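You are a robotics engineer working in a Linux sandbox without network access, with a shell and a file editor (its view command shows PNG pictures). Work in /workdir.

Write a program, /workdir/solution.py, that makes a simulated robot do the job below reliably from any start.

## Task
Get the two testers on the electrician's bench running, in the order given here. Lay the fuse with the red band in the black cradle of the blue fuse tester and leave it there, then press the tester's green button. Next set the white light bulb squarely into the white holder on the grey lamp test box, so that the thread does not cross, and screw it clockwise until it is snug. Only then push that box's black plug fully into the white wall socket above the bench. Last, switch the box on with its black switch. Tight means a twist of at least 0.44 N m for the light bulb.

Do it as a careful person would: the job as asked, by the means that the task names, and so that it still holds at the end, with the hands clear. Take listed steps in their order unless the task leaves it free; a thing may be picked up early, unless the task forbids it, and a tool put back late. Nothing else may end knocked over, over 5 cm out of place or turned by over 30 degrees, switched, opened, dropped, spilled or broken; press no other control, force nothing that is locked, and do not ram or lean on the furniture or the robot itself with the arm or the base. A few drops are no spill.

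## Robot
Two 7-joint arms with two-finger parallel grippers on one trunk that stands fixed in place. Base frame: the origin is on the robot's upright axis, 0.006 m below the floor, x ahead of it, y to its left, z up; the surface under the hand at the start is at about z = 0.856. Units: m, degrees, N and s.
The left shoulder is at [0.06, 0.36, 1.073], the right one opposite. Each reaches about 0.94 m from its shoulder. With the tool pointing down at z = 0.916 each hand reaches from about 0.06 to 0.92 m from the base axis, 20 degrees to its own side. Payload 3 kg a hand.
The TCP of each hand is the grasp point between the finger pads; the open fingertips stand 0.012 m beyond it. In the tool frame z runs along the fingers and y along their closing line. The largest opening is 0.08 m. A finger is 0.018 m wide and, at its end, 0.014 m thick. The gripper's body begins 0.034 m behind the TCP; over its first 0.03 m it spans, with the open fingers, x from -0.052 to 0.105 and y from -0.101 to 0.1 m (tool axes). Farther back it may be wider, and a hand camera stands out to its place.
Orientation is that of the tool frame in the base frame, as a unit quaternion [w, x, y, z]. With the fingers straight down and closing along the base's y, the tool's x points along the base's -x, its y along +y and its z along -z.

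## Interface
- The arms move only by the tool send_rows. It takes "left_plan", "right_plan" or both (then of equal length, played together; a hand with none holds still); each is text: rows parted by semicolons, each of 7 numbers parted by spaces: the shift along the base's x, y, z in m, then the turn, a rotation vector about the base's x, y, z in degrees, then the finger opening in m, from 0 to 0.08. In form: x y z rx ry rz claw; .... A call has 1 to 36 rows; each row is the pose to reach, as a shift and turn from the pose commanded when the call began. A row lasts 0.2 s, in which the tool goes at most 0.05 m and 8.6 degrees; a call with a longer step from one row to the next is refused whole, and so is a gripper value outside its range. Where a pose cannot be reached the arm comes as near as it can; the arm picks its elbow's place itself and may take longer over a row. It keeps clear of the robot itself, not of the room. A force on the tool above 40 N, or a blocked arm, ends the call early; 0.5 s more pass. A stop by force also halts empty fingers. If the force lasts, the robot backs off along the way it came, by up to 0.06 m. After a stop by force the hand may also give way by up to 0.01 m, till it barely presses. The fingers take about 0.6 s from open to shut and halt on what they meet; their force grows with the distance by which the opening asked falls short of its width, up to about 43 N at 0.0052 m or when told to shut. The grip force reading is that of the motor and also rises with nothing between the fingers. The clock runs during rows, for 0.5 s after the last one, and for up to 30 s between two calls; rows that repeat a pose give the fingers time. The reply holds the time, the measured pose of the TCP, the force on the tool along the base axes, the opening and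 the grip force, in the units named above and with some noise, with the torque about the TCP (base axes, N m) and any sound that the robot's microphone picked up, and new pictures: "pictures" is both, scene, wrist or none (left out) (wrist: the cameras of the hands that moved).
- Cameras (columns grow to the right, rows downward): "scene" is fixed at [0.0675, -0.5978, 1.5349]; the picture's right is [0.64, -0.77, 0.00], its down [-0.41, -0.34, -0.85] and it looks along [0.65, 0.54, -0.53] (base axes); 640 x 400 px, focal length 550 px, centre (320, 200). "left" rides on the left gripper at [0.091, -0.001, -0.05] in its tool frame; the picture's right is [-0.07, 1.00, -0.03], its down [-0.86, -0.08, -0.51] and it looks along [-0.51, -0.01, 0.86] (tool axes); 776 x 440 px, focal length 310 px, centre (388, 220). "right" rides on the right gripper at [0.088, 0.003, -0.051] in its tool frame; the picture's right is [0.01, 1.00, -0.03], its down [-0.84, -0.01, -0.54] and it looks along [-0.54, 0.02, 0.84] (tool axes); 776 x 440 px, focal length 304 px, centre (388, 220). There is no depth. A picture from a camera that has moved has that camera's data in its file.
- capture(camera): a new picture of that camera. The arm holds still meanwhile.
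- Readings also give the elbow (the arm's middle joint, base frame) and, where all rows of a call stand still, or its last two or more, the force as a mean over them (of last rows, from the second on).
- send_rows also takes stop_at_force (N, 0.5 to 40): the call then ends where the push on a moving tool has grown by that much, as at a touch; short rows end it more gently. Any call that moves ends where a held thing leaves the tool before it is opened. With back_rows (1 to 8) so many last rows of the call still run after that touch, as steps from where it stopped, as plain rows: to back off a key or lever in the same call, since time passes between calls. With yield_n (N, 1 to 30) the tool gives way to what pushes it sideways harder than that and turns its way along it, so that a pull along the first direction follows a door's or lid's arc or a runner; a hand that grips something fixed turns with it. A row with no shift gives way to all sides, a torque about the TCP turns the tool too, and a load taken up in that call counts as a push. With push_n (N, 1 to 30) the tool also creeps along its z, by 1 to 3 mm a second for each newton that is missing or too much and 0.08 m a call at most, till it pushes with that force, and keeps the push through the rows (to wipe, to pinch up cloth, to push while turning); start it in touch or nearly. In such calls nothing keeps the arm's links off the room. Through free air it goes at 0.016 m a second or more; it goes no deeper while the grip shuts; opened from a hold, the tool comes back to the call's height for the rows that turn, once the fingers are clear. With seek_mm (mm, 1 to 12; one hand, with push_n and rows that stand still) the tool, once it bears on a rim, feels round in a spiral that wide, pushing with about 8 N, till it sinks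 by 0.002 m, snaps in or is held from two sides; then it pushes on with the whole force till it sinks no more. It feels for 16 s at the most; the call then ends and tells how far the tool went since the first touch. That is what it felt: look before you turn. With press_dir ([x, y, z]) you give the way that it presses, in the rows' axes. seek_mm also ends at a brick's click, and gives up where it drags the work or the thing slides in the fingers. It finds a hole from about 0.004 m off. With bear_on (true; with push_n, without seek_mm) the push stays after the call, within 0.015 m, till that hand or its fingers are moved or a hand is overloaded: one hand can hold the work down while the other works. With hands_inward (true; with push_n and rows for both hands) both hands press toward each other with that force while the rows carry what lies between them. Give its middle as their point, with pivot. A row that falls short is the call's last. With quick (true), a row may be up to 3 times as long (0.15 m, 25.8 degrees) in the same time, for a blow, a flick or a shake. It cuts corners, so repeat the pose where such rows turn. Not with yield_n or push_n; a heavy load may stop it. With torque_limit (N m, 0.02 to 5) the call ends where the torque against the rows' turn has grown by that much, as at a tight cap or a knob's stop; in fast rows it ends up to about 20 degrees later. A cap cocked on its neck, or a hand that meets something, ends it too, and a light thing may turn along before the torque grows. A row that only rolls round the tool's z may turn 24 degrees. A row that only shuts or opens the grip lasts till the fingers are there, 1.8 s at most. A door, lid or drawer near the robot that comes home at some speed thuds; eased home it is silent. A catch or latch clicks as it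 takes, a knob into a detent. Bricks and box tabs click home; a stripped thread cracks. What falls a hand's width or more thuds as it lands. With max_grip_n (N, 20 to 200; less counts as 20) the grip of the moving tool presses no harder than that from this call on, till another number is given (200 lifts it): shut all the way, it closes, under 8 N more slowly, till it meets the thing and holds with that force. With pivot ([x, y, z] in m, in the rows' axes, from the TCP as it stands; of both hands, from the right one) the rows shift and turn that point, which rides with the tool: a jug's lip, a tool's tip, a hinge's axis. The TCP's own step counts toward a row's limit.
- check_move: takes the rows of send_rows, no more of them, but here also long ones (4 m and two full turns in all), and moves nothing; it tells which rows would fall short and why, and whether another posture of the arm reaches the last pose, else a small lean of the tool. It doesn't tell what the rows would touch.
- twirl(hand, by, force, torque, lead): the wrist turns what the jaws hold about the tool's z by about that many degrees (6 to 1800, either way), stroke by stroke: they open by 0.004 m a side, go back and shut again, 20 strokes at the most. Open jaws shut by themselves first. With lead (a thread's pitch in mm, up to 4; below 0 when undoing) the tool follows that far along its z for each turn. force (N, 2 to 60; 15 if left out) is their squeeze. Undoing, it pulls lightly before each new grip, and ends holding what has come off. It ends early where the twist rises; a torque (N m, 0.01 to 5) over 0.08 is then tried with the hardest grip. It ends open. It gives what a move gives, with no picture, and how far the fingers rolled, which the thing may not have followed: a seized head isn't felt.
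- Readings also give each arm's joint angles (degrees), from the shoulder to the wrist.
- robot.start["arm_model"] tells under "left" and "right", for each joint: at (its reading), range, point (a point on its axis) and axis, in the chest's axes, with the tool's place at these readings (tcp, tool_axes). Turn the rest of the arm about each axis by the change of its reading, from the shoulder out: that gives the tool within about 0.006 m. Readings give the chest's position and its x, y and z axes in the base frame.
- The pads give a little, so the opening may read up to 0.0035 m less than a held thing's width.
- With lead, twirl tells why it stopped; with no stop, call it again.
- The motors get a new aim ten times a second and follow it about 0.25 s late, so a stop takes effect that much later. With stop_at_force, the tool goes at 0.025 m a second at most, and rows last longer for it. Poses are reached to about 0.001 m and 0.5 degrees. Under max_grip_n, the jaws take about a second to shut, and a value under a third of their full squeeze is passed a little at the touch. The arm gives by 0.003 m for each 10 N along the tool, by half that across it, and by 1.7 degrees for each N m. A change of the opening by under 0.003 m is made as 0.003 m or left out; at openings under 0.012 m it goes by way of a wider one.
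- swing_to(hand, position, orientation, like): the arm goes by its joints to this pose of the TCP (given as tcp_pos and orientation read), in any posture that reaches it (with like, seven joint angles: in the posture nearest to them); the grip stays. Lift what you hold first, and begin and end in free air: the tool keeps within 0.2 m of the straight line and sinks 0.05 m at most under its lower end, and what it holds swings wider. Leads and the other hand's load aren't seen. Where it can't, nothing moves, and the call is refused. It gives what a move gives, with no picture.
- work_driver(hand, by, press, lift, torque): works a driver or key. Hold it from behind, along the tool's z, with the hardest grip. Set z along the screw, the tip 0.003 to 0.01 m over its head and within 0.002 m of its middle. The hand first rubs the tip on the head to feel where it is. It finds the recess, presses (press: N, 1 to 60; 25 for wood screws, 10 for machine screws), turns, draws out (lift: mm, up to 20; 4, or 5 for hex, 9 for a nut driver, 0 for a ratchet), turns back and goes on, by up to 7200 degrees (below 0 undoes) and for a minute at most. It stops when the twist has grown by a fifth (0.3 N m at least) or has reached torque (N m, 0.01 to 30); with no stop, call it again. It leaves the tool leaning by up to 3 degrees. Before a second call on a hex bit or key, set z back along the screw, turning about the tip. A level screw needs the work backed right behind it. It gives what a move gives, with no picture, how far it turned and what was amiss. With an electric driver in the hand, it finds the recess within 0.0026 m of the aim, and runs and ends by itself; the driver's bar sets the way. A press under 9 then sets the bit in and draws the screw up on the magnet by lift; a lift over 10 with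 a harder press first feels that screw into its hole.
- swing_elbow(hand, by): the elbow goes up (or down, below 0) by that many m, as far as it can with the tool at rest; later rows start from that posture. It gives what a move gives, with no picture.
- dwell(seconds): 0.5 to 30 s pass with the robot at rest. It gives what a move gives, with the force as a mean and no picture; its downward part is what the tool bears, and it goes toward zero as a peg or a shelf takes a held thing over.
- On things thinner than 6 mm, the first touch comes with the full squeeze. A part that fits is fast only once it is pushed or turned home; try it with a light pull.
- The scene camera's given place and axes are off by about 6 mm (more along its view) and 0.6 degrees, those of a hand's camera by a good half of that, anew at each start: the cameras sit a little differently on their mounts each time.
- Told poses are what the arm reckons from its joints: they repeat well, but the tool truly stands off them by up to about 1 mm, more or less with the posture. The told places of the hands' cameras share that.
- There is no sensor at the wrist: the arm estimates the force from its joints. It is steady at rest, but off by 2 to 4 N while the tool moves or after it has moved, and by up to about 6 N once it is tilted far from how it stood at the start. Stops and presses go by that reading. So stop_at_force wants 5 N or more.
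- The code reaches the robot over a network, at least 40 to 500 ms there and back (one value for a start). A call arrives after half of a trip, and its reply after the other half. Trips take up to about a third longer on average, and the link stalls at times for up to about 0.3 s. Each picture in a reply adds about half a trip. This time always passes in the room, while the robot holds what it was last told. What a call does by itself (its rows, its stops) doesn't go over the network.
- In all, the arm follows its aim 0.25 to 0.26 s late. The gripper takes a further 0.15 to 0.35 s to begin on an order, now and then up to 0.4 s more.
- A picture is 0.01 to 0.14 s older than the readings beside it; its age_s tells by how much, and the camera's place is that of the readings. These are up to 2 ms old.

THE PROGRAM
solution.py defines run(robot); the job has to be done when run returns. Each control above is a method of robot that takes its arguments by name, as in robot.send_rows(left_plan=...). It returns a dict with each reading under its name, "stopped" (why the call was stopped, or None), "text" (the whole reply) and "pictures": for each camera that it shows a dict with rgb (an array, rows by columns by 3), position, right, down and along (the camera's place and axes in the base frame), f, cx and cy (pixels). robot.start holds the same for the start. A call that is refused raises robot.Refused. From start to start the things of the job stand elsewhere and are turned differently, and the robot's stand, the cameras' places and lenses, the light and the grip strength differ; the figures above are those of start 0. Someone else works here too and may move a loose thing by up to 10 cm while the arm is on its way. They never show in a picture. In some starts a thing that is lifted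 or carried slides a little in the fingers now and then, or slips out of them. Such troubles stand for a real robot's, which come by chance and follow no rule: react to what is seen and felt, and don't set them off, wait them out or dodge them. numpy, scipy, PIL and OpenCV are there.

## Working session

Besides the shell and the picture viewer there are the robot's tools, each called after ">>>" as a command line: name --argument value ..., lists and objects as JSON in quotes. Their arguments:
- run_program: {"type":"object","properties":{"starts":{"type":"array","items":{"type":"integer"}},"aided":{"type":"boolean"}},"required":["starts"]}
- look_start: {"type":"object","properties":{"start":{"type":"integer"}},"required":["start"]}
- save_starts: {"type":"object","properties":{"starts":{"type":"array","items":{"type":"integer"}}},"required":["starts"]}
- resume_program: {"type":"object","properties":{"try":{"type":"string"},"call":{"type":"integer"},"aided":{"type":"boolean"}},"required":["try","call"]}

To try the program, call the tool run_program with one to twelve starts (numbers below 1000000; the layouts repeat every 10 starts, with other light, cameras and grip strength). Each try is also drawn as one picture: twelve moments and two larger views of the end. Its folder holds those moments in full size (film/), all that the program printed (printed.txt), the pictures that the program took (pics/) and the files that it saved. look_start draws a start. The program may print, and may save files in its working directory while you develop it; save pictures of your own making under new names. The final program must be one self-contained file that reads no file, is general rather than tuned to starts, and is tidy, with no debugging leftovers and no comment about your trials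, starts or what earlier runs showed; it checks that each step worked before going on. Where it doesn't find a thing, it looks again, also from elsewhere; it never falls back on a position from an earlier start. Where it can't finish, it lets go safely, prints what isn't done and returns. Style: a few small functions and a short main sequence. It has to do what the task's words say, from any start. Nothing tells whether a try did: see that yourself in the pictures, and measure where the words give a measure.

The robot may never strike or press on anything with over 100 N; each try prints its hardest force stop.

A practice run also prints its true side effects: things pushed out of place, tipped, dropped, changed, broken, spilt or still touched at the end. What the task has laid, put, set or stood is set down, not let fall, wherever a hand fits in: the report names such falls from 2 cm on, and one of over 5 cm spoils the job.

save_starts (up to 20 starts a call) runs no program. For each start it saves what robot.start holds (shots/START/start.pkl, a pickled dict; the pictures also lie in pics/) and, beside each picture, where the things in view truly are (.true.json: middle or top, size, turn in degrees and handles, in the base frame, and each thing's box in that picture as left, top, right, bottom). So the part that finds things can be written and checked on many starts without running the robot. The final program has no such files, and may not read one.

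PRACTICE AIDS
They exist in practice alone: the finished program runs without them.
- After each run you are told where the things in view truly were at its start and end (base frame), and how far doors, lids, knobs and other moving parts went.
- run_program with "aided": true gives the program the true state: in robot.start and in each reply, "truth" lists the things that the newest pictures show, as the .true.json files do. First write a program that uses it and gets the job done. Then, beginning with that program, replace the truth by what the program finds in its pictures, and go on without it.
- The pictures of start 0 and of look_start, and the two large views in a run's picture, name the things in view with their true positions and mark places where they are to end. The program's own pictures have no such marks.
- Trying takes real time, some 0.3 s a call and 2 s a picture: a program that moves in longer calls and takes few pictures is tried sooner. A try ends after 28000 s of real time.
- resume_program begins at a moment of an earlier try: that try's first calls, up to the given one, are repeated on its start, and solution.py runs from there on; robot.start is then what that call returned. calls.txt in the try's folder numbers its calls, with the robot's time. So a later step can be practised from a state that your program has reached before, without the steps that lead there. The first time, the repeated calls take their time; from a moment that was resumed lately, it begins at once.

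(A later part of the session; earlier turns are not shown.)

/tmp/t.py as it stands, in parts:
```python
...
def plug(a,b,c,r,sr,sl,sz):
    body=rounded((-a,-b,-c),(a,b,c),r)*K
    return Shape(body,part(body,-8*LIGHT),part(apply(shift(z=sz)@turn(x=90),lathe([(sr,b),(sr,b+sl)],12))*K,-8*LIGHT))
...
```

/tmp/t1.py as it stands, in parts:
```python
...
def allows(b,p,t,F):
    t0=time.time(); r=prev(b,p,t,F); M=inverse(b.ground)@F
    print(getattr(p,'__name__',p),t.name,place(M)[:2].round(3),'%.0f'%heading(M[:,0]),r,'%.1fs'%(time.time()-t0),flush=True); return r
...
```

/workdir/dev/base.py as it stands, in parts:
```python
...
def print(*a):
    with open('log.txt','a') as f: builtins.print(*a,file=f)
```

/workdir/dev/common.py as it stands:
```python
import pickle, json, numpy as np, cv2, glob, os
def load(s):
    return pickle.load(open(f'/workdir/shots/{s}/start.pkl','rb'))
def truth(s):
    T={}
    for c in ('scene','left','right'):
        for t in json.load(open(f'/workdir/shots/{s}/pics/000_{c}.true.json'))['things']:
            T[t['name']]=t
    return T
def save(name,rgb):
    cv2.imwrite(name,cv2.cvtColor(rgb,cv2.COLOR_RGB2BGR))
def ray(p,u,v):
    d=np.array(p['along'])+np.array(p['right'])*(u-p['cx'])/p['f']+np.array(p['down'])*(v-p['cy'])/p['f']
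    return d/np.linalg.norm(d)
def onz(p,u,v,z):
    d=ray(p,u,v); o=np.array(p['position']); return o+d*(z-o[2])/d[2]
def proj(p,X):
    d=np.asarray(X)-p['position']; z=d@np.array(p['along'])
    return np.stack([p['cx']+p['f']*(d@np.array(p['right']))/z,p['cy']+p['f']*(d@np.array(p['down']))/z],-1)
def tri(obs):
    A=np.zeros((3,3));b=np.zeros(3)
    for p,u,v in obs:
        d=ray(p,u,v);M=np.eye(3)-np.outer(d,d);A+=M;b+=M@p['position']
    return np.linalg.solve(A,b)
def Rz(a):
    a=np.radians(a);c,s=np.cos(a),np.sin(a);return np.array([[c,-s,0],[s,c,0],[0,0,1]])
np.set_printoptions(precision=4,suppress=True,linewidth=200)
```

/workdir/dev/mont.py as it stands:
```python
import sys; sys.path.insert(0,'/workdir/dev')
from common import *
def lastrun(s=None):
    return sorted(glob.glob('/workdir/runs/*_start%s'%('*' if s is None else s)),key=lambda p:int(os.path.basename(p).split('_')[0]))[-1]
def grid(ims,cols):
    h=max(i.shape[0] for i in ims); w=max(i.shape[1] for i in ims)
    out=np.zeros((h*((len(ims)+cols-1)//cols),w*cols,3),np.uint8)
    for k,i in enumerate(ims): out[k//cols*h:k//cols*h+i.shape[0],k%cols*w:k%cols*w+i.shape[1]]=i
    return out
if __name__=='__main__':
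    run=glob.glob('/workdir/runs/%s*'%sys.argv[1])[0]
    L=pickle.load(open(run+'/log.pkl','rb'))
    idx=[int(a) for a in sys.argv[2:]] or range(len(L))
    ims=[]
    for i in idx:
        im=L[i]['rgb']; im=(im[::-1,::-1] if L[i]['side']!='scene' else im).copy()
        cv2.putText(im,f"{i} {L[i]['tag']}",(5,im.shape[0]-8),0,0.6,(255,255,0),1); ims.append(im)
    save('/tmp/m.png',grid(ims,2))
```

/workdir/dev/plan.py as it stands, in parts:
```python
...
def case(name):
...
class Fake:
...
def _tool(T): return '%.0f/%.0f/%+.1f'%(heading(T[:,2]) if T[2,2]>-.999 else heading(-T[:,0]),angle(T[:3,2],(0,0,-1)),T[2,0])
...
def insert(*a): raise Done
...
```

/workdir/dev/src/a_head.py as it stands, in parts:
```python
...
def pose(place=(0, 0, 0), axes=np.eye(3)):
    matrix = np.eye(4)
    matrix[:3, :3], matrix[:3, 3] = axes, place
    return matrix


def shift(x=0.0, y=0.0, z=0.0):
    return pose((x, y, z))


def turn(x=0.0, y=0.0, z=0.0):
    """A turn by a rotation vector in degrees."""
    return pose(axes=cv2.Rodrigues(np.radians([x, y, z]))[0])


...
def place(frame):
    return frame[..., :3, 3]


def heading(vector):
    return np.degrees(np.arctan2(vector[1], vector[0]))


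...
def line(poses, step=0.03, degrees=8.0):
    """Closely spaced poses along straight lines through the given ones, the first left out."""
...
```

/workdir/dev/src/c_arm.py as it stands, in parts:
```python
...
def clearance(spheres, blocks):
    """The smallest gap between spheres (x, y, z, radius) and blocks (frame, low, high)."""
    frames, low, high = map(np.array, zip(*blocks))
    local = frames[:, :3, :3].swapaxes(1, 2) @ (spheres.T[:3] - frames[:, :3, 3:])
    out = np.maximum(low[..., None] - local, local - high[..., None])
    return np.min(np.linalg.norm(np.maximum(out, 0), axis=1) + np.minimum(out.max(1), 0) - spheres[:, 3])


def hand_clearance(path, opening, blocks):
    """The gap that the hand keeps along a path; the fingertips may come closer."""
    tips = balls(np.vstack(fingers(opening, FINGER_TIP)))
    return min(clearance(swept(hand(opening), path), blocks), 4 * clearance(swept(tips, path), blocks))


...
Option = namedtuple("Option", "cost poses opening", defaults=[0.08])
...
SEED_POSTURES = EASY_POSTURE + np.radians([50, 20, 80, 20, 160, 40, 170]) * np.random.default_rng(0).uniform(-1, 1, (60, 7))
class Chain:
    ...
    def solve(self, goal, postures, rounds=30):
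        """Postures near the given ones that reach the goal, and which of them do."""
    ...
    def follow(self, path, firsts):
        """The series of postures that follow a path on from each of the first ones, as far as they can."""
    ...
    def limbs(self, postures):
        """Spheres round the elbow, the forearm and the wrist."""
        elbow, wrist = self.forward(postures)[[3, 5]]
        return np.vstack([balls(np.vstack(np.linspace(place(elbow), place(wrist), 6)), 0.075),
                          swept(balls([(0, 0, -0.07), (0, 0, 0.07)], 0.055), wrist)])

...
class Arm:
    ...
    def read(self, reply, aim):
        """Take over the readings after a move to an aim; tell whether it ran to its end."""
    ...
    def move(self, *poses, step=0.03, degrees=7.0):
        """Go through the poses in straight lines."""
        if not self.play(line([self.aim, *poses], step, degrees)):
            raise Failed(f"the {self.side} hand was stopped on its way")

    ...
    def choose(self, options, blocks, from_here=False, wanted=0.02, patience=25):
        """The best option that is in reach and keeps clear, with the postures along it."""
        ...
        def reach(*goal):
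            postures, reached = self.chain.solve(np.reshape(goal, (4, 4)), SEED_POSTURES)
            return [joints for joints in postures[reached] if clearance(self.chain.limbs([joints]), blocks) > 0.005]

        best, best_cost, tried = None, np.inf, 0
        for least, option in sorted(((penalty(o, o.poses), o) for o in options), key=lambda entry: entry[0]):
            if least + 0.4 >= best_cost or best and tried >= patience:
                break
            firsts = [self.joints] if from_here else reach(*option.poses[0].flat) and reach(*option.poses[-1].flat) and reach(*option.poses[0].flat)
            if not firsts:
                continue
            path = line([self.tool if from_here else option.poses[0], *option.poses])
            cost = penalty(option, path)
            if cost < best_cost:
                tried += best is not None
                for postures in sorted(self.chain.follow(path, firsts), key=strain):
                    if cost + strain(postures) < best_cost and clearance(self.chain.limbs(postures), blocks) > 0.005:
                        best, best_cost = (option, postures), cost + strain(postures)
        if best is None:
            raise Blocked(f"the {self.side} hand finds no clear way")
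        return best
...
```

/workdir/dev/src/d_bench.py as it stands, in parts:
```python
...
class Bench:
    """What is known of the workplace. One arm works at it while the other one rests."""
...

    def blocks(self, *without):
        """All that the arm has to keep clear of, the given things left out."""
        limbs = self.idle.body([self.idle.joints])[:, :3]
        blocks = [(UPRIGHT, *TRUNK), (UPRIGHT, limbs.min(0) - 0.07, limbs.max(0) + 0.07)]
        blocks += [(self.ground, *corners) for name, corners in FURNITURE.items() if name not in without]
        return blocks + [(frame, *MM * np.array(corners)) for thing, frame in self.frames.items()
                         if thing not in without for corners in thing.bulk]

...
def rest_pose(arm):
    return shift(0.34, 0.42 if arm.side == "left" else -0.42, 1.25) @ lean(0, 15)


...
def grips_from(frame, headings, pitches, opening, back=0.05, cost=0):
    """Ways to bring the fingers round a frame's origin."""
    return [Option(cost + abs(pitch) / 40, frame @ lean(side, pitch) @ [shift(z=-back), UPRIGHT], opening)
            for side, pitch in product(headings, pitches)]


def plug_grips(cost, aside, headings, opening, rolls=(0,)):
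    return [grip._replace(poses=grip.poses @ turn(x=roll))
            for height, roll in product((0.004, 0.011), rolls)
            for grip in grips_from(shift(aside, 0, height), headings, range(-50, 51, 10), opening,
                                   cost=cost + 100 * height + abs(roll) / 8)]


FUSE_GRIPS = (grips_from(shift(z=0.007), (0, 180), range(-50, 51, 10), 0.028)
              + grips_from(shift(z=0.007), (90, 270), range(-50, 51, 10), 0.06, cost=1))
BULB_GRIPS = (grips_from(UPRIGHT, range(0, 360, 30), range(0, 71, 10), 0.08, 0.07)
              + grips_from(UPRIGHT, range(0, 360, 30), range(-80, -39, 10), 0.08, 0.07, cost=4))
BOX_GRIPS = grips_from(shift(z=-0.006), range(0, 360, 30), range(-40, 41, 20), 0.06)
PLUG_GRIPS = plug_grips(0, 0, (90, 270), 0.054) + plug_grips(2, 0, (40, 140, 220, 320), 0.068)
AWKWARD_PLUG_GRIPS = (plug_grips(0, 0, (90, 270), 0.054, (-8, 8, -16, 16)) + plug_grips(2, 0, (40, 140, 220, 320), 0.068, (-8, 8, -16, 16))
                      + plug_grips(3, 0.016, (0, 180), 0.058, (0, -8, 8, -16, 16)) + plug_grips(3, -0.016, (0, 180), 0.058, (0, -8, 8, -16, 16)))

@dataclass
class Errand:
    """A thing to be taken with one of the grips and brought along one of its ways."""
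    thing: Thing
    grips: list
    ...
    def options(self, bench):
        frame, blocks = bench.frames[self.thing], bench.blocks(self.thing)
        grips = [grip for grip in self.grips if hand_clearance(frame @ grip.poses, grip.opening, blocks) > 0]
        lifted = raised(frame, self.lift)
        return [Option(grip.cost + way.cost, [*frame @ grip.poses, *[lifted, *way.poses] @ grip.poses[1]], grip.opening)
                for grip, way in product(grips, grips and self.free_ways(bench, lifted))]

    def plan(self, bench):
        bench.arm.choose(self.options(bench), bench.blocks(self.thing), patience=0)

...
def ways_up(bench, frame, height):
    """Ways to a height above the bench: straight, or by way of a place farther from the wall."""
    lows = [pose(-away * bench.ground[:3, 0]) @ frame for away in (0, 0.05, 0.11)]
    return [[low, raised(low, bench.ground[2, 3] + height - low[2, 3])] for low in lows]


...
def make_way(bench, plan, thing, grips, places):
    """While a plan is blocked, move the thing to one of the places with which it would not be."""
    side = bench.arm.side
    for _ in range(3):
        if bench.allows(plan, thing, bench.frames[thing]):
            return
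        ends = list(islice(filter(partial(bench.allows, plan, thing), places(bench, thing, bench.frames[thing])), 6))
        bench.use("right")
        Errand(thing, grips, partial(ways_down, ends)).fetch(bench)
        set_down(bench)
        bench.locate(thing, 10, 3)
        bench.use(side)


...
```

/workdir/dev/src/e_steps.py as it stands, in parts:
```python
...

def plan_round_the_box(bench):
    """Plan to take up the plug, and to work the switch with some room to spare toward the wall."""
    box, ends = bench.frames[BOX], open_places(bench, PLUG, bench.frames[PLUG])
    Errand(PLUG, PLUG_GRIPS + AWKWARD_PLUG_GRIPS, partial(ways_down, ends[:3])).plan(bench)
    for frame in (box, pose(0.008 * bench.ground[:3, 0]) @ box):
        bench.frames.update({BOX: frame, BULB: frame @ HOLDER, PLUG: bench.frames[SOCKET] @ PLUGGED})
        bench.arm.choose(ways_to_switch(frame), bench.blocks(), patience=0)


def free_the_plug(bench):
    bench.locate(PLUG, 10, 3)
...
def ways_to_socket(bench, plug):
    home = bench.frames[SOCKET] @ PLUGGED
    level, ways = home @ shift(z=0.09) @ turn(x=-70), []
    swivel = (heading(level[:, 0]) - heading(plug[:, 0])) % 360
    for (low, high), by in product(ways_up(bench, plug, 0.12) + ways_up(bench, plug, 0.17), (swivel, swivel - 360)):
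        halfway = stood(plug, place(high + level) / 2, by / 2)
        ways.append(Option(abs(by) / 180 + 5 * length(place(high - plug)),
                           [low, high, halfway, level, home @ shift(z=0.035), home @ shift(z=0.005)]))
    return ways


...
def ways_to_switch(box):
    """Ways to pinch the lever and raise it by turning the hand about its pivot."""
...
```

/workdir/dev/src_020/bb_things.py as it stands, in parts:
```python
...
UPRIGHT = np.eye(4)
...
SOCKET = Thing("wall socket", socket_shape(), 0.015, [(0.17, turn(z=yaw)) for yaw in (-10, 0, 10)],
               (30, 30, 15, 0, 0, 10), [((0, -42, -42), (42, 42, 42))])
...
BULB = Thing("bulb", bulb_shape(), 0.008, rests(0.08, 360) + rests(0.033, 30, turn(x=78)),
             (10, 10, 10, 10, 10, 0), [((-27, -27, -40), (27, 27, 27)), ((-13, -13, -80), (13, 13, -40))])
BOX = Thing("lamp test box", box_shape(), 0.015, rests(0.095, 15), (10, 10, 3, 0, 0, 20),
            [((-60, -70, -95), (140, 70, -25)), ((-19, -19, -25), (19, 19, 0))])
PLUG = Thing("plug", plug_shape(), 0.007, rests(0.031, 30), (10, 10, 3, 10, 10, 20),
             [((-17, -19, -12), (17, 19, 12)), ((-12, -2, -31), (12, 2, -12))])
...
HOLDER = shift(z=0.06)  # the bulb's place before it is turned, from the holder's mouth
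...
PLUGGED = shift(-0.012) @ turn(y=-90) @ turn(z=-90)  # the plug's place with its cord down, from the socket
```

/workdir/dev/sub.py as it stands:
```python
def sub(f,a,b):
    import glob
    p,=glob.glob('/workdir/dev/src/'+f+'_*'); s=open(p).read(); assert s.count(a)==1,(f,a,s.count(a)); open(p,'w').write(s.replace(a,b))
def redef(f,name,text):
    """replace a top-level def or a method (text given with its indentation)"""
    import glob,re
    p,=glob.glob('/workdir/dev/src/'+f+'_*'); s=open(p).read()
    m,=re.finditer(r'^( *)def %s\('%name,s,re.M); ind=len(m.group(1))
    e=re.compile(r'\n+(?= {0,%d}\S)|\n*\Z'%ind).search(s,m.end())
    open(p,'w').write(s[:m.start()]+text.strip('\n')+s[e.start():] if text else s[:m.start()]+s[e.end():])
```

```bash
cd /workdir && cat > /tmp/t3.py <<'E'
import sys; sys.path.insert(0,'/workdir/dev')
import plan
from plan import *
from collections import Counter
name=sys.argv[1]; x,y,yaw=map(float,sys.argv[2:5])
G,F=case(name); robot=Fake(); b=Bench(robot); b.ground=G; print(place(G),heading(G[:,0]))
b.frames={getattr(plan,k):G@v for k,v in F.items()}; b.frames[SOCKET]=G@shift(z=.17); b.frames[BULB]=b.frames[BOX]@HOLDER
for a in(b.arm,b.idle): a.move(rest_pose(a))
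b.frames[PLUG]=G@shift(x,y,.031)@turn(z=yaw)
e=Errand(PLUG,PLUG_GRIPS,ways_to_socket,1); O=e.options(b); blocks=b.blocks(PLUG); arm=b.arm; C=Counter(); ex={}
for o in O:
    if hand_clearance(o.poses,o.opening,blocks)<.003: C['hand']+=1; continue
    path=line([o.poses[0],*o.poses])
    if hand_clearance(path,o.opening,blocks)<.003: C['handpath']+=1; continue
    R=[int(arm.chain.solve(p,SEED_POSTURES)[1].sum()) for p in o.poses]
    key=(o.cost//2,plan._tool(o.poses[1]),plan._tool(o.poses[-1]))
    if min(R)==0: k='unreach'+str([i for i,r in enumerate(R) if r==0])
    else:
        S,ok=arm.chain.solve(o.poses[0],SEED_POSTURES); S=S[ok]
        for n in range(2,len(o.poses)+1):
            P=arm.chain.follow(line([o.poses[0],*o.poses[:n]]),S)
            if not len(P): break
        k='lost%d'%(n-1) if not len(P) else 'ok' if any(clearance(arm.chain.limbs(p),blocks)>.005 for p in P) else 'limbs'
    C[k]+=1; ex.setdefault(key,Counter())[k]+=1
print(C)
for k,v in ex.items(): print(k,dict(v))
E
timeout 250 python3 /tmp/t3.py 19 -0.141 -0.141 155
```

```text
[ 0.9791 -0.2521  0.85  ] 6.000000000000001
Counter({'hand': 692, 'unreach[7, 8]': 72, 'unreach[6]': 68, 'unreach[7]': 54, 'unreach[5, 6]': 48, 'handpath': 40, 'unreach[0, 1, 2]': 37, 'unreach[5, 7]': 28, 'unreach[5]': 28, 'lost7': 26, 'unreach[5, 7, 8]': 22, 'unreach[4, 5, 7, 8]': 22, 'unreach[0, 1, 2, 3, 4, 5]': 20, 'unreach[0, 1, 2, 6]': 19, 'unreach[0, 1, 2, 5, 6]': 17, 'unreach[0]': 12, 'unreach[0, 1, 2, 3, 4, 6]': 12, 'unreach[0, 1, 2, 5]': 7, 'unreach[0, 1, 2, 3, 4, 5, 6]': 6, 'lost5': 5, 'lost6': 5, 'unreach[0, 4]': 4, 'unreach[0, 4, 5]': 4, 'unreach[0, 5]': 4, 'unreach[0, 1, 2, 4, 5, 6]': 4, 'unreach[0, 1, 2, 4, 6]': 4, 'unreach[0, 1, 2, 3, 4]': 4, 'unreach[8]': 4, 'unreach[5, 8]': 2, 'unreach[4, 5, 7]': 2})
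(np.float64(1.0), '71/30/+0.5', '6/60/-0.9') {'unreach[5, 6]': 10, 'unreach[6]': 9}
(np.float64(0.0), '71/20/+0.3', '6/70/-0.9') {'unreach[5, 6]': 2}
(np.float64(1.0), '71/20/+0.3', '6/70/-0.9') {'unreach[6]': 12, 'unreach[5, 6]': 10}
(np.float64(0.0), '71/10/+0.2', '6/80/-1.0') {'unreach[5, 7]': 4, 'unreach[7]': 1}
(np.float64(1.0), '71/10/+0.2', '6/80/-1.0') {'unreach[7]': 15, 'unreach[5, 7]': 4}
(np.float64(0.0), '-109/0/-0.0', '6/90/-1.0') {'unreach[5, 7, 8]': 1, 'unreach[7, 8]': 4, 'unreach[4, 5, 7, 8]': 1}
(np.float64(1.0), '-109/0/-0.0', '6/90/-1.0') {'unreach[5, 7, 8]': 3, 'unreach[7, 8]': 12, 'unreach[4, 5, 7, 8]': 3}
(np.float64(0.0), '-109/10/-0.2', '6/100/-1.0') {'unreach[0, 4]': 2, 'unreach[0]': 3}
(np.float64(1.0), '-109/10/-0.2', '6/100/-1.0') {'unreach[0, 4, 5]': 4, 'unreach[0, 5]': 4, 'unreach[0]': 9, 'unreach[0, 4]': 2}
(np.float64(0.0), '71/0/-0.0', '6/90/+1.0') {'unreach[5, 7, 8]': 1, 'unreach[7, 8]': 4, 'unreach[4, 5, 7, 8]': 1}
(np.float64(1.0), '71/0/-0.0', '6/90/+1.0') {'unreach[5, 7, 8]': 3, 'unreach[7, 8]': 12, 'unreach[4, 5, 7, 8]': 3}
(np.float64(0.0), '71/10/-0.2', '6/80/+1.0') {'unreach[5, 7]': 4, 'unreach[7]': 1}
(np.float64(1.0), '71/10/-0.2', '6/80/+1.0') {'unreach[7]': 15, 'unreach[5, 7]': 4}
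(np.float64(1.0), '71/20/-0.3', '6/70/+0.9') {'unreach[6]': 8, 'unreach[5, 6]': 6}
(np.float64(0.0), '71/20/-0.3', '6/70/+0.9') {'unreach[5, 6]': 1}
(np.float64(2.0), '71/30/+0.5', '6/60/-0.9') {'unreach[6]': 1}
(np.float64(2.0), '21/40/+0.6', '39/66/-0.5') {'unreach[6]': 8}
(np.float64(2.0), '21/30/+0.5', '30/71/-0.6') {'unreach[6]': 8, 'unreach[5, 6]': 8}
(np.float64(1.0), '21/20/+0.3', '22/77/-0.6') {'unreach[6]': 2}
(np.float64(2.0), '21/20/+0.3', '22/77/-0.6') {'unreach[5, 6]': 9, 'unreach[6]': 9}
(np.float64(1.0), '21/10/+0.2', '14/84/-0.6') {'unreach[5]': 2, 'lost5': 3}
(np.float64(2.0), '21/10/+0.2', '14/84/-0.6') {'unreach[5]': 2, 'lost6': 1, 'lost7': 2, 'lost5': 2, 'unreach[5, 7]': 5, 'unreach[7]': 7}
(np.float64(1.0), '-159/0/-0.0', '6/90/-0.6') {'unreach[5, 7, 8]': 1, 'unreach[7, 8]': 4, 'unreach[4, 5, 7, 8]': 1}
(np.float64(2.0), '-159/0/-0.0', '6/90/-0.6') {'unreach[5, 7, 8]': 3, 'unreach[7, 8]': 12, 'unreach[4, 5, 7, 8]': 3}
(np.float64(1.0), '-159/10/-0.2', '-2/96/-0.6') {'unreach[0, 1, 2, 3, 4, 5]': 2, 'unreach[0, 1, 2]': 3}
(np.float64(2.0), '-159/10/-0.2', '-2/96/-0.6') {'unreach[0, 1, 2, 3, 4, 5]': 6, 'unreach[0, 1, 2]': 12, 'unreach[0, 1, 2, 5]': 1}
(np.float64(1.0), '121/20/+0.3', '-10/77/-0.6') {'unreach[0, 1, 2, 3, 4, 5, 6]': 1, 'unreach[0, 1, 2, 5, 6]': 1}
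(np.float64(2.0), '121/20/+0.3', '-10/77/-0.6') {'unreach[0, 1, 2, 3, 4, 6]': 4, 'unreach[0, 1, 2, 6]': 6, 'unreach[0, 1, 2, 5, 6]': 5, 'unreach[0, 1, 2, 3, 4, 5, 6]': 3, 'unreach[0, 1, 2, 4, 5, 6]': 2, 'unreach[0, 1, 2, 4, 6]': 2}
(np.float64(1.0), '121/10/+0.2', '-2/84/-0.6') {'unreach[0, 1, 2, 3, 4, 5]': 2, 'unreach[0, 1, 2, 5]': 2}
(np.float64(2.0), '121/10/+0.2', '-2/84/-0.6') {'unreach[0, 1, 2, 3, 4]': 4, 'unreach[0, 1, 2]': 7, 'unreach[0, 1, 2, 3, 4, 5]': 2, 'unreach[0, 1, 2, 5]': 3}
(np.float64(1.0), '-59/0/-0.0', '6/90/-0.6') {'unreach[5, 7, 8]': 1, 'unreach[7, 8]': 2, 'unreach[4, 5, 7, 8]': 1}
(np.float64(2.0), '-59/0/-0.0', '6/90/-0.6') {'unreach[5, 7, 8]': 3, 'unreach[7, 8]': 6, 'unreach[4, 5, 7, 8]': 3}
(np.float64(1.0), '-59/10/-0.2', '14/96/-0.6') {'lost7': 4}
(np.float64(2.0), '-59/10/-0.2', '14/96/-0.6') {'unreach[5]': 8, 'lost7': 4}
(np.float64(1.0), '-59/20/-0.3', '22/103/-0.6') {'unreach[8]': 2}
(np.float64(2.0), '-59/20/-0.3', '22/103/-0.6') {'unreach[5, 8]': 2, 'unreach[8]': 2}
(np.float64(1.0), '-159/10/+0.2', '-2/96/+0.6') {'unreach[0, 1, 2, 3, 4, 5]': 2, 'unreach[0, 1, 2]': 3}
(np.float64(2.0), '-159/10/+0.2', '-2/96/+0.6') {'unreach[0, 1, 2, 3, 4, 5]': 6, 'unreach[0, 1, 2]': 12, 'unreach[0, 1, 2, 5]': 1}
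(np.float64(1.0), '21/0/-0.0', '6/90/+0.6') {'unreach[5, 7]': 1, 'unreach[7]': 4, 'unreach[4, 5, 7]': 1}
(np.float64(2.0), '21/0/-0.0', '6/90/+0.6') {'unreach[5, 7]': 1, 'unreach[7]': 4, 'unreach[4, 5, 7]': 1, 'unreach[5, 7, 8]': 2, 'unreach[7, 8]': 8, 'unreach[4, 5, 7, 8]': 2}
(np.float64(1.0), '21/10/-0.2', '14/84/+0.6') {'unreach[5]': 2, 'lost7': 3}
(np.float64(2.0), '21/10/-0.2', '14/84/+0.6') {'unreach[5]': 2, 'lost6': 4, 'lost7': 1, 'unreach[5, 7]': 5, 'unreach[7]': 7}
(np.float64(1.0), '21/20/-0.3', '22/77/+0.6') {'unreach[6]': 1}
(np.float64(2.0), '21/20/-0.3', '22/77/+0.6') {'unreach[6]': 2, 'unreach[5, 6]': 2}
(np.float64(2.0), '21/30/-0.5', '30/71/+0.6') {'unreach[6]': 4}
(np.float64(2.0), '21/40/-0.6', '39/66/+0.5') {'unreach[6]': 4}
(np.float64(1.0), '-59/20/+0.3', '22/103/+0.6') {'lost7': 2}
(np.float64(2.0), '-59/20/+0.3', '22/103/+0.6') {'unreach[5]': 4, 'lost7': 2}
(np.float64(1.0), '-59/10/+0.2', '14/96/+0.6') {'lost7': 4}
(np.float64(2.0), '-59/10/+0.2', '14/96/+0.6') {'unreach[5]': 8, 'lost7': 4}
(np.float64(1.0), '121/0/-0.0', '6/90/+0.6') {'unreach[5, 7, 8]': 1, 'unreach[7, 8]': 2, 'unreach[4, 5, 7, 8]': 1}
(np.float64(2.0), '121/0/-0.0', '6/90/+0.6') {'unreach[5, 7, 8]': 3, 'unreach[7, 8]': 6, 'unreach[4, 5, 7, 8]': 3}
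(np.float64(2.0), '121/10/-0.2', '-2/84/+0.6') {'unreach[0, 1, 2, 3, 4, 6]': 4, 'unreach[0, 1, 2, 6]': 7, 'unreach[0, 1, 2, 5, 6]': 3, 'unreach[0, 1, 2, 3, 4, 5, 6]': 1}
(np.float64(1.0), '121/10/-0.2', '-2/84/+0.6') {'unreach[0, 1, 2, 5, 6]': 2, 'unreach[0, 1, 2, 3, 4, 5, 6]': 1}
(np.float64(2.0), '121/20/-0.3', '-10/77/+0.6') {'unreach[0, 1, 2, 3, 4, 6]': 4, 'unreach[0, 1, 2, 6]': 6, 'unreach[0, 1, 2, 5, 6]': 5, 'unreach[0, 1, 2, 4, 5, 6]': 2, 'unreach[0, 1, 2, 4, 6]': 2}
(np.float64(1.0), '121/20/-0.3', '-10/77/+0.6') {'unreach[0, 1, 2, 5, 6]': 1}
```

```bash
cd /workdir && cat > /tmp/e.py <<'E'
import sys; sys.path.insert(0,'/workdir/dev')
from sub import *
sub('c','''            firsts = [self.joints] if from_here else reach(*option.poses[0].flat) and reach(*option.poses[-1].flat) and reach(*option.poses[0].flat)
            if not firsts:
                continue
            path = line([self.tool if from_here else option.poses[0], *option.poses])
''','''            if not from_here and not all(reach(*option.poses[end].flat) for end in (0, -1)):
                continue
            start, firsts = (self.tool, [self.joints]) if from_here else (option.poses[0], reach(*option.poses[0].flat))
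            path = line([start, *option.poses])
''')
sub('e','home @ shift(z=0.09) @ turn(x=-70)','home @ shift(z=0.09) @ turn(x=-35)')
redef('e','plan_round_the_box','''
def plan_round_the_box(bench):
    """Plan to work the switch, with some room to spare toward the wall, and to lift the plug."""
    frames = dict(bench.frames)
    for box in (frames[BOX], pose(0.008 * bench.ground[:3, 0]) @ frames[BOX]):
        bench.frames.update({BOX: box, BULB: box @ HOLDER, PLUG: frames[SOCKET] @ PLUGGED})
        bench.arm.choose(ways_to_switch(box), bench.blocks(), patience=0)
    bench.frames = frames
    Errand(PLUG, ALL_PLUG_GRIPS, lambda _, plug: [Option(0, [plug])]).plan(bench)
''')
sub('d','''BULB_GRIPS = (grips_from(UPRIGHT, range(0, 360, 30), range(0, 71, 10), 0.08, 0.07)
              + grips_from(UPRIGHT, range(0, 360, 30), range(-80, -39, 10), 0.08, 0.07, cost=4))
''','''BULB_GRIPS = grips_from(UPRIGHT, range(0, 360, 30), range(0, 71, 10), 0.08, 0.07)
''')
s=open('dev/src/d_bench.py').read()
a=s.index('def plug_grips'); b=s.index('FUSE_GRIPS =')
s=s[:a]+'''def plug_grips(holds, rolls):
    return [grip._replace(poses=grip.poses @ turn(x=roll))
            for (cost, aside, headings, opening), height, roll in product(holds, (0.004, 0.011), rolls)
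            for grip in grips_from(shift(aside, 0, height), headings, range(-50, 51, 10), opening,
                                   cost=cost + 100 * height + abs(roll) / 8)]


'''+s[b:]
a=s.index('PLUG_GRIPS = plug'); b=s.index('\n\n@dataclass\nclass Errand')
s=s[:a]+'''PLUG_HOLDS = [(0, 0, (90, 270), 0.054), (2, 0, (40, 140, 220, 320), 0.068),  # by its sides or its corners
              (3, 0.016, (0, 180), 0.058), (3, -0.016, (0, 180), 0.058)]  # by its ends, beside the cord
PLUG_GRIPS = plug_grips(PLUG_HOLDS[:2], [0])
ALL_PLUG_GRIPS = plug_grips(PLUG_HOLDS, range(-16, 17, 8))
'''+s[b:]
open('dev/src/d_bench.py','w').write(s)
s=open('dev/src/e_steps.py').read().replace('PLUG_GRIPS + AWKWARD_PLUG_GRIPS','ALL_PLUG_GRIPS'); open('dev/src/e_steps.py','w').write(s)
E
python3 /tmp/e.py && dev/mk && dev/pp all 19 8 18 0 1 2 3 4 5 6 7 9 13 14 23 | cut -c1-420
```

```text
ok  19 all [c1.8 0/30/-0.5>-60/30/-0.5 gap12 o80 n8 1s] [c4.5 21/30/-0.5>30/71/+0.6 gap22 o68 n9 1s] [c0.1 10/35/+0.6>-170/1/-0.0 gap10 o30 n6 0s] calls 127 6s
ok  8 all [c6.5 -51/43/-0.6>-51/43/-0.6 gap11 o68 n7 0s] put plug [-0.14 -0.17] 115 [c0.1 8/0/-0.0>1/0/-0.0 gap50 o60 n7 1s] put lamp test box [-0.18  0.03] 3 [c2.0 30/40/-0.6>-30/40/-0.6 gap16 o80 n8 7s] [c5.3 -27/40/-0.6>31/66/+0.5 gap9 o68 n9 1s] [c1.8 74/52/+0.8>48/20/+0.2 gap9 o30 n6 0s] calls 188 26s
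ok  0 all [c1.8 0/30/-0.5>-60/30/-0.5 gap23 o80 n8 1s] [c2.1 62/20/+0.3>7/70/-0.9 gap27 o54 n9 2s] [c0.1 97/45/+0.7>97/9/+0.2 gap13 o30 n6 0s] calls 124 10s
ok  18 all [c6.5 -51/43/-0.6>-51/43/-0.6 gap11 o68 n7 0s] put plug [-0.14 -0.17] 115 [c0.1 8/0/-0.0>1/0/-0.0 gap50 o60 n7 1s] put lamp test box [-0.17  0.04] 3 [c0.1 1/0/+0.0>1/0/-0.0 gap57 o60 n7 1s] put lamp test box [-0.17  0.04] 3 [c0.1 1/0/+0.0>1/0/-0.0 gap57 o60 n7 1s] put lamp test box [-0.17  0.04] 3 [c2.5 0/30/-0.5>-35/30/-0.5 gap17 o80 n8 10s] [c4.6 -27/40/-0.6>31/66/+0.5 gap6 o68 n9 1s] [c0.2 91/50/+0.8>91
ok  1 all [c1.5 29/40/+0.6>29/40/+0.6 gap14 o54 n7 1s] put plug [-0.17 -0.02] -59 [c3.9 90/60/-0.9>-5/60/-0.9 gap12 o80 n8 2s] [c1.5 -151/20/+0.3>-2/70/-0.9 gap15 o54 n9 2s] [c0.1 -17/45/+0.7>-17/9/+0.2 gap17 o30 n6 0s] calls 171 18s
ok  3 all [c2.9 39/31/+0.5>39/31/+0.5 gap4 o54 n7 0s] put plug [-0.17 -0.05] 116 [c1.1 26/40/-0.6>19/40/-0.6 gap60 o60 n7 0s] put lamp test box [-0.17  0.19] -8 [c2.5 90/60/-0.9>30/60/-0.9 gap12 o80 n8 2s] [c1.9 23/0/+0.0>-3/90/+1.0 gap33 o54 n9 2s] [c1.5 57/43/+0.6>6/15/+0.1 gap11 o30 n6 0s] calls 237 27s
ok  2 all [c0.5 -51/0/-0.0>-51/0/-0.0 gap55 o54 n7 12s] put plug [-0.14 -0.17] -135 [c2.0 0/40/-0.6>-60/40/-0.6 gap13 o80 n8 6s] [c3.8 79/30/-0.5>18/71/+0.6 gap24 o68 n9 1s] [c0.1 -88/45/+0.7>-88/9/+0.2 gap17 o30 n6 0s] calls 148 32s
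ok  5 all [c1.8 0/30/-0.5>-60/30/-0.5 gap22 o80 n8 1s] [c2.1 -42/20/+0.3>-4/70/-0.9 gap7 o54 n9 2s] [c0.1 42/45/+0.7>42/9/+0.2 gap17 o30 n6 0s] calls 150 10s
ok  4 all [c4.0 1/21/-0.3>1/21/-0.3 gap16 o68 n7 2s] put plug [-0.17 -0.02] 14 [c3.2 90/60/-0.9>-30/60/-0.9 gap12 o80 n8 1s] [c2.1 -71/20/+0.3>5/70/-0.9 gap15 o54 n9 2s] [c0.2 -46/50/+0.8>-46/14/+0.2 gap12 o30 n6 0s] calls 161 31s
ok  6 all [c0.6 30/20/-0.3>16/20/-0.3 gap33 o60 n7 0s] put lamp test box [-0.18  0.13] -12 [c3.5 50/40/+0.6>50/40/+0.6 gap17 o68 n7 2s] put plug [-0.14 -0.08] -88 [c2.0 0/40/-0.6>-60/40/-0.6 gap16 o80 n8 3s] [c1.3 -180/20/+0.3>-2/70/-0.9 gap10 o54 n9 1s] [c0.4 76/55/+0.8>76/19/+0.3 gap7 o30 n6 0s] calls 184 26s
ok  9 all [c1.8 0/30/-0.5>-60/30/-0.5 gap12 o80 n8 1s] [c4.2 21/30/-0.5>30/71/+0.6 gap20 o68 n9 1s] [c0.1 10/35/+0.6>-170/1/-0.0 gap10 o30 n6 0s] calls 137 7s
ok  7 all [c5.2 3/31/-0.5>3/31/-0.5 gap12 o58 n7 1s] put plug [-0.17 -0.02] -18 [c3.2 90/60/-0.9>-30/60/-0.9 gap12 o80 n8 1s] [c2.0 -103/20/+0.3>5/70/-0.9 gap16 o54 n9 2s] [c0.1 -27/45/+0.7>-27/9/+0.2 gap17 o30 n6 0s] calls 175 27s
ok  13 all [c2.9 39/31/+0.5>39/31/+0.5 gap4 o54 n7 0s] put plug [-0.17 -0.05] 116 [c1.1 26/40/-0.6>19/40/-0.6 gap60 o60 n7 0s] put lamp test box [-0.17  0.19] -8 [c2.2 60/50/-0.8>0/50/-0.8 gap8 o80 n8 2s] [c2.4 23/30/+0.5>-3/60/-0.9 gap24 o54 n9 2s] [c1.6 60/47/+0.7>23/17/+0.1 gap10 o30 n6 0s] calls 182 25s
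ok  14 all [c4.0 1/21/-0.3>1/21/-0.3 gap16 o68 n7 2s] put plug [-0.17 -0.02] 14 [c3.2 90/60/-0.9>-30/60/-0.9 gap12 o80 n8 1s] [c1.9 -71/20/+0.3>5/70/-0.9 gap15 o54 n9 2s] [c0.2 -46/50/+0.8>-46/14/+0.2 gap12 o30 n6 0s] calls 183 28s
ok  23 all [c2.9 39/31/+0.5>39/31/+0.5 gap4 o54 n7 0s] put plug [-0.17 -0.05] 116 [c1.1 26/40/-0.6>19/40/-0.6 gap60 o60 n7 0s] put lamp test box [-0.17  0.19] -8 [c2.5 90/60/-0.9>30/60/-0.9 gap12 o80 n8 2s] [c2.1 23/20/-0.3>-3/70/+0.9 gap19 o54 n9 2s] [c1.5 57/43/+0.6>6/15/+0.1 gap11 o30 n6 0s] calls 199 23s
```

```bash
cd /workdir && cat > /tmp/e.py <<'E'
import sys; sys.path.insert(0,'/workdir/dev')
from sub import *
sub('d','''    side = bench.arm.side
    for _ in range(3):''','''    def ample(end):
        return all(bench.allows(plan, thing, bench.toward_wall(end, spare)) for spare in (0.008, 0))

    side = bench.arm.side
    for _ in range(3):''')
sub('d','filter(partial(bench.allows, plan, thing), places','filter(ample, places')
sub('d','''    def blocks(self, *without):''','''    def toward_wall(self, frame, by):
        return pose(by * self.ground[:3, 0]) @ frame

    def blocks(self, *without):''')
sub('d','[pose(-away * bench.ground[:3, 0]) @ frame for away','[bench.toward_wall(frame, -away) for away')
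sub('e','pose(0.008 * bench.ground[:3, 0]) @ frames[BOX]','bench.toward_wall(frames[BOX], 0.008)')
E
python3 /tmp/e.py; dev/mk; cat dev/vis.py dev/fits.py dev/common.py; ls runs | tail -30
```

```text
import sys; sys.path.insert(0,'/workdir/dev')
from ba import *
from mont import grid
for _f in sorted(glob.glob('/workdir/dev/src/b*.py')): exec(open(_f).read())
RUNS=sorted(glob.glob('/workdir/runs/015*'))
def logof(d): return pickle.load(open(d+'/log.pkl','rb'))
def errof(d,side):
    x=pickle.load(open(d+'/err.pkl','rb'))[side]; return shift(*x[:3]/1000)@turn(*x[3:6])
def viewof(p,E,hide=True):
    v=View(p,cam(p)@E); v.rgb=p['rgb']; v.tool=toolof(p); w=p['reply'][p['side']+'_gripper_width']
    if hide:
        for f in fingers(w-0.002,np.vstack([FINGER_TIP*1.15,FINGER_ROOT*1.15])): v.hide(apply(v.tool,f))
    return v
def overlay(v,shape,frame,size=380,pad=1.3,gamma=0.7,txt='',draw=True):
    s=shape.outline(place(inverse(frame)@v.camera),shape.samples)[0]; px=v.project(apply(frame,s[:,:3]))
    c=(px.min(0)+px.max(0))/2; h=max((px.max(0)-px.min(0)).max()/2*pad,12); k=size/(2*h)
    M=np.array([[-k,0,size/2+k*c[0]],[0,-k,size/2+k*c[1]]])
    im=cv2.warpAffine((255*(v.rgb/255)**gamma).astype(np.uint8),M,(size,size),flags=cv2.INTER_CUBIC)
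    if draw:
        for q in px@M[:,:2].T+M[:,2]: cv2.circle(im,tuple(int(a) for a in np.clip(q*16,-1e6,1e6)),12,(0,255,0),-1,cv2.LINE_AA,4)
    cv2.putText(im,txt,(3,14),0,0.45,(255,255,0),1)
    return im
def diff(A,B):
    D=inverse(A)@B; return np.r_[place(D)*1000,Rotation.from_matrix(D[:3,:3]).as_rotvec(degrees=True)]
def quality(S,frames,cases,sig=1.0):
    a=b=0
    for F,(T,V) in zip(frames,cases):
        for v in V:
            _,o,s,w=S.edges(F,v,3); a+=w@(s/(1+(o/sig)**2)); b+=w.sum()
    return a/b
def tune(make,P,cases,slack,free=None,steps=(1,1,0.5,0.5,0.25,0.25,0.1),gauge=(1,1,1,0,0,0)):
    """coordinate descent on shape parameters P (mm); cases = [(true frame, views)]"""
    P=dict(P); frames=[T for T,V in cases]
    for it,st in enumerate(steps):
        sig=2 if it==0 else 1 if st>0.3 else 0.7
        best=quality(make(**P),frames,cases,sig)
        for k in free or list(P):
            for sg in(1,-1):
                moved=False
                for _ in range(6):
                    Q=dict(P); Q[k]=round(P[k]+sg*st,3); q=quality(make(**Q),frames,cases,sig)
                    if q<=best: break
                    P,best,moved=Q,q,True
                if moved: break
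        S=make(**P); M=[S.fit(T,V,slack) for T,V in cases]; D=np.array([diff(T,m.frame) for m,(T,V) in zip(M,cases)])
        g=np.median(D,0)*gauge; frames=[m.frame@shift(*-g[:3]/1000)@turn(*-g[3:]) for m in M]
    print(round(best,3),P,'\n med',np.median(D,0).round(2),'sd',D.std(0).round(2),'support',np.round([m.support for m in M],2))
    return P,M
_pad=np.array([(x,y,z) for y in(0,8.4) for x,z in((-8,-5.4),(10.2,-5.4),(10.2,9),(0,12),(-8,11.5))])/1000
_f=fingers(0.08,_pad); PADS_=Shape(_f[0],*(part(q,-8*LIGHT,0.001) for q in _f))
_cache={}
def calib(d,side,useba=True,L=None):
    if (d,side,useba) not in _cache:
        P=[p for p in L or logof(d) if p['side']==side][:2]; E=errof(d,side) if useba else np.eye(4)
        V=[viewof(p,E,False) for p in P]
        for v in V: v.camera=inverse(v.tool)@v.camera
        m=PADS_.fit(np.eye(4),V,(10,10,10,.1,0,.1) if useba else (10,10,10,.4,0,.4),25)
        if m.support<0.4: print("pad support",d,side,m.support)
        _cache[d,side,useba]=E@inverse(V[0].camera)@inverse(m.frame)@V[0].camera
    return _cache[d,side,useba]
LOGS={}
def getlog(d):
    if d not in LOGS: LOGS[d]=logof(d)
    return LOGS[d]
def benchz(T):
    return np.mean([T['lamp test box']['centre'][2]-.0475,T['lamp test box']['foot_top_z'][0],T['red fuse']['centre'][2]-.0088,T['lamp test box socket']['centre'][2]-.17])
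def trueframe(T,n):
    z=benchz(T)
    if n=='fuse': t=T['red fuse']; return pose(t['centre'])@turn(z=t['yaw'])
    if n=='tester': t=T['fuse cradle']; return shift(*t['top'][:2],z)@turn(z=t['yaw']+90)
    if n=='bulb': t=T['light bulb']; return shift(*t['centre'][:2],z)
    if n=='box': t=T['lamp test box']; return shift(*t['centre'][:2],z)@turn(z=t['yaw'])@shift(-.04)
    if n=='plug': t=T['lamp test box plug']; return pose(t['centre'])@turn(z=t['yaw'])@shift(z=.0095)
    if n=='socket': t=T['lamp test box socket']; return pose(t['centre'])@turn(z=t['yaw']+90)@shift(-.011)
TAG=dict(fuse='red fuse',tester='fuse cradle',bulb='light bulb',box='lamp test box',plug='lamp test box plug',socket='lamp test box socket')
def casesof(n,useba=True,tag=None,runs=None):
    out=[]
    for d in runs or RUNS:
        L=getlog(d); P=[p for p in L if p['tag'].split(' ',1)[1] in (tag or [TAG[n]])]
        out.append((trueframe(L[-1]['truth'],n),[viewof(p,calib(d,p['side'],useba,L)) for p in P]))
    return out
import sys; sys.path.insert(0,'/workdir/dev')
from vis import *
d=sorted(glob.glob('/workdir/runs/%s*'%sys.argv[1]))[0]; L=logof(d); F=pickle.load(open(d+'/fits.pkl','rb'))
TH={t.name:t for t in globals().values() if isinstance(t,Thing)}; ims=[]
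for i in map(int,sys.argv[2:]):
    kind,n,fr,V=F[i]
    for k,c in V:
        v=View(L[k],c); v.rgb=L[k]['rgb']; ims.append(overlay(v,TH[n].shape,fr,380,1.6,0.7,f'#{i} p{k} {kind} {n}'))
save('/tmp/m.png',grid(ims,min(4,len(ims))))
import pickle, json, numpy as np, cv2, glob, os
def load(s):
    return pickle.load(open(f'/workdir/shots/{s}/start.pkl','rb'))
def truth(s):
    T={}
    for c in ('scene','left','right'):
        for t in json.load(open(f'/workdir/shots/{s}/pics/000_{c}.true.json'))['things']:
            T[t['name']]=t
    return T
def save(name,rgb):
    cv2.imwrite(name,cv2.cvtColor(rgb,cv2.COLOR_RGB2BGR))
def ray(p,u,v):
    d=np.array(p['along'])+np.array(p['right'])*(u-p['cx'])/p['f']+np.array(p['down'])*(v-p['cy'])/p['f']
    return d/np.linalg.norm(d)
def onz(p,u,v,z):
    d=ray(p,u,v); o=np.array(p['position']); return o+d*(z-o[2])/d[2]
def proj(p,X):
    d=np.asarray(X)-p['position']; z=d@np.array(p['along'])
    return np.stack([p['cx']+p['f']*(d@np.array(p['right']))/z,p['cy']+p['f']*(d@np.array(p['down']))/z],-1)
def tri(obs):
    A=np.zeros((3,3));b=np.zeros(3)
    for p,u,v in obs:
        d=ray(p,u,v);M=np.eye(3)-np.outer(d,d);A+=M;b+=M@p['position']
    return np.linalg.solve(A,b)
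def Rz(a):
    a=np.radians(a);c,s=np.cos(a),np.sin(a);return np.array([[c,-s,0],[s,c,0],[0,0,1]])
np.set_printoptions(precision=4,suppress=True,linewidth=200)
007_start5
008_start5
009_start5
010_start0
011_start0
012_start0
013_start9
014_start4
015_start0
015_start1
015_start14
015_start2
015_start3
015_start5
015_start6
015_start7
015_start8
015_start9
016_start5
017_start5
018_start0
018_start15
018_start5
019_start15
020_start0
020_start2
020_start9
021_start1
021_start3
021_start4
```

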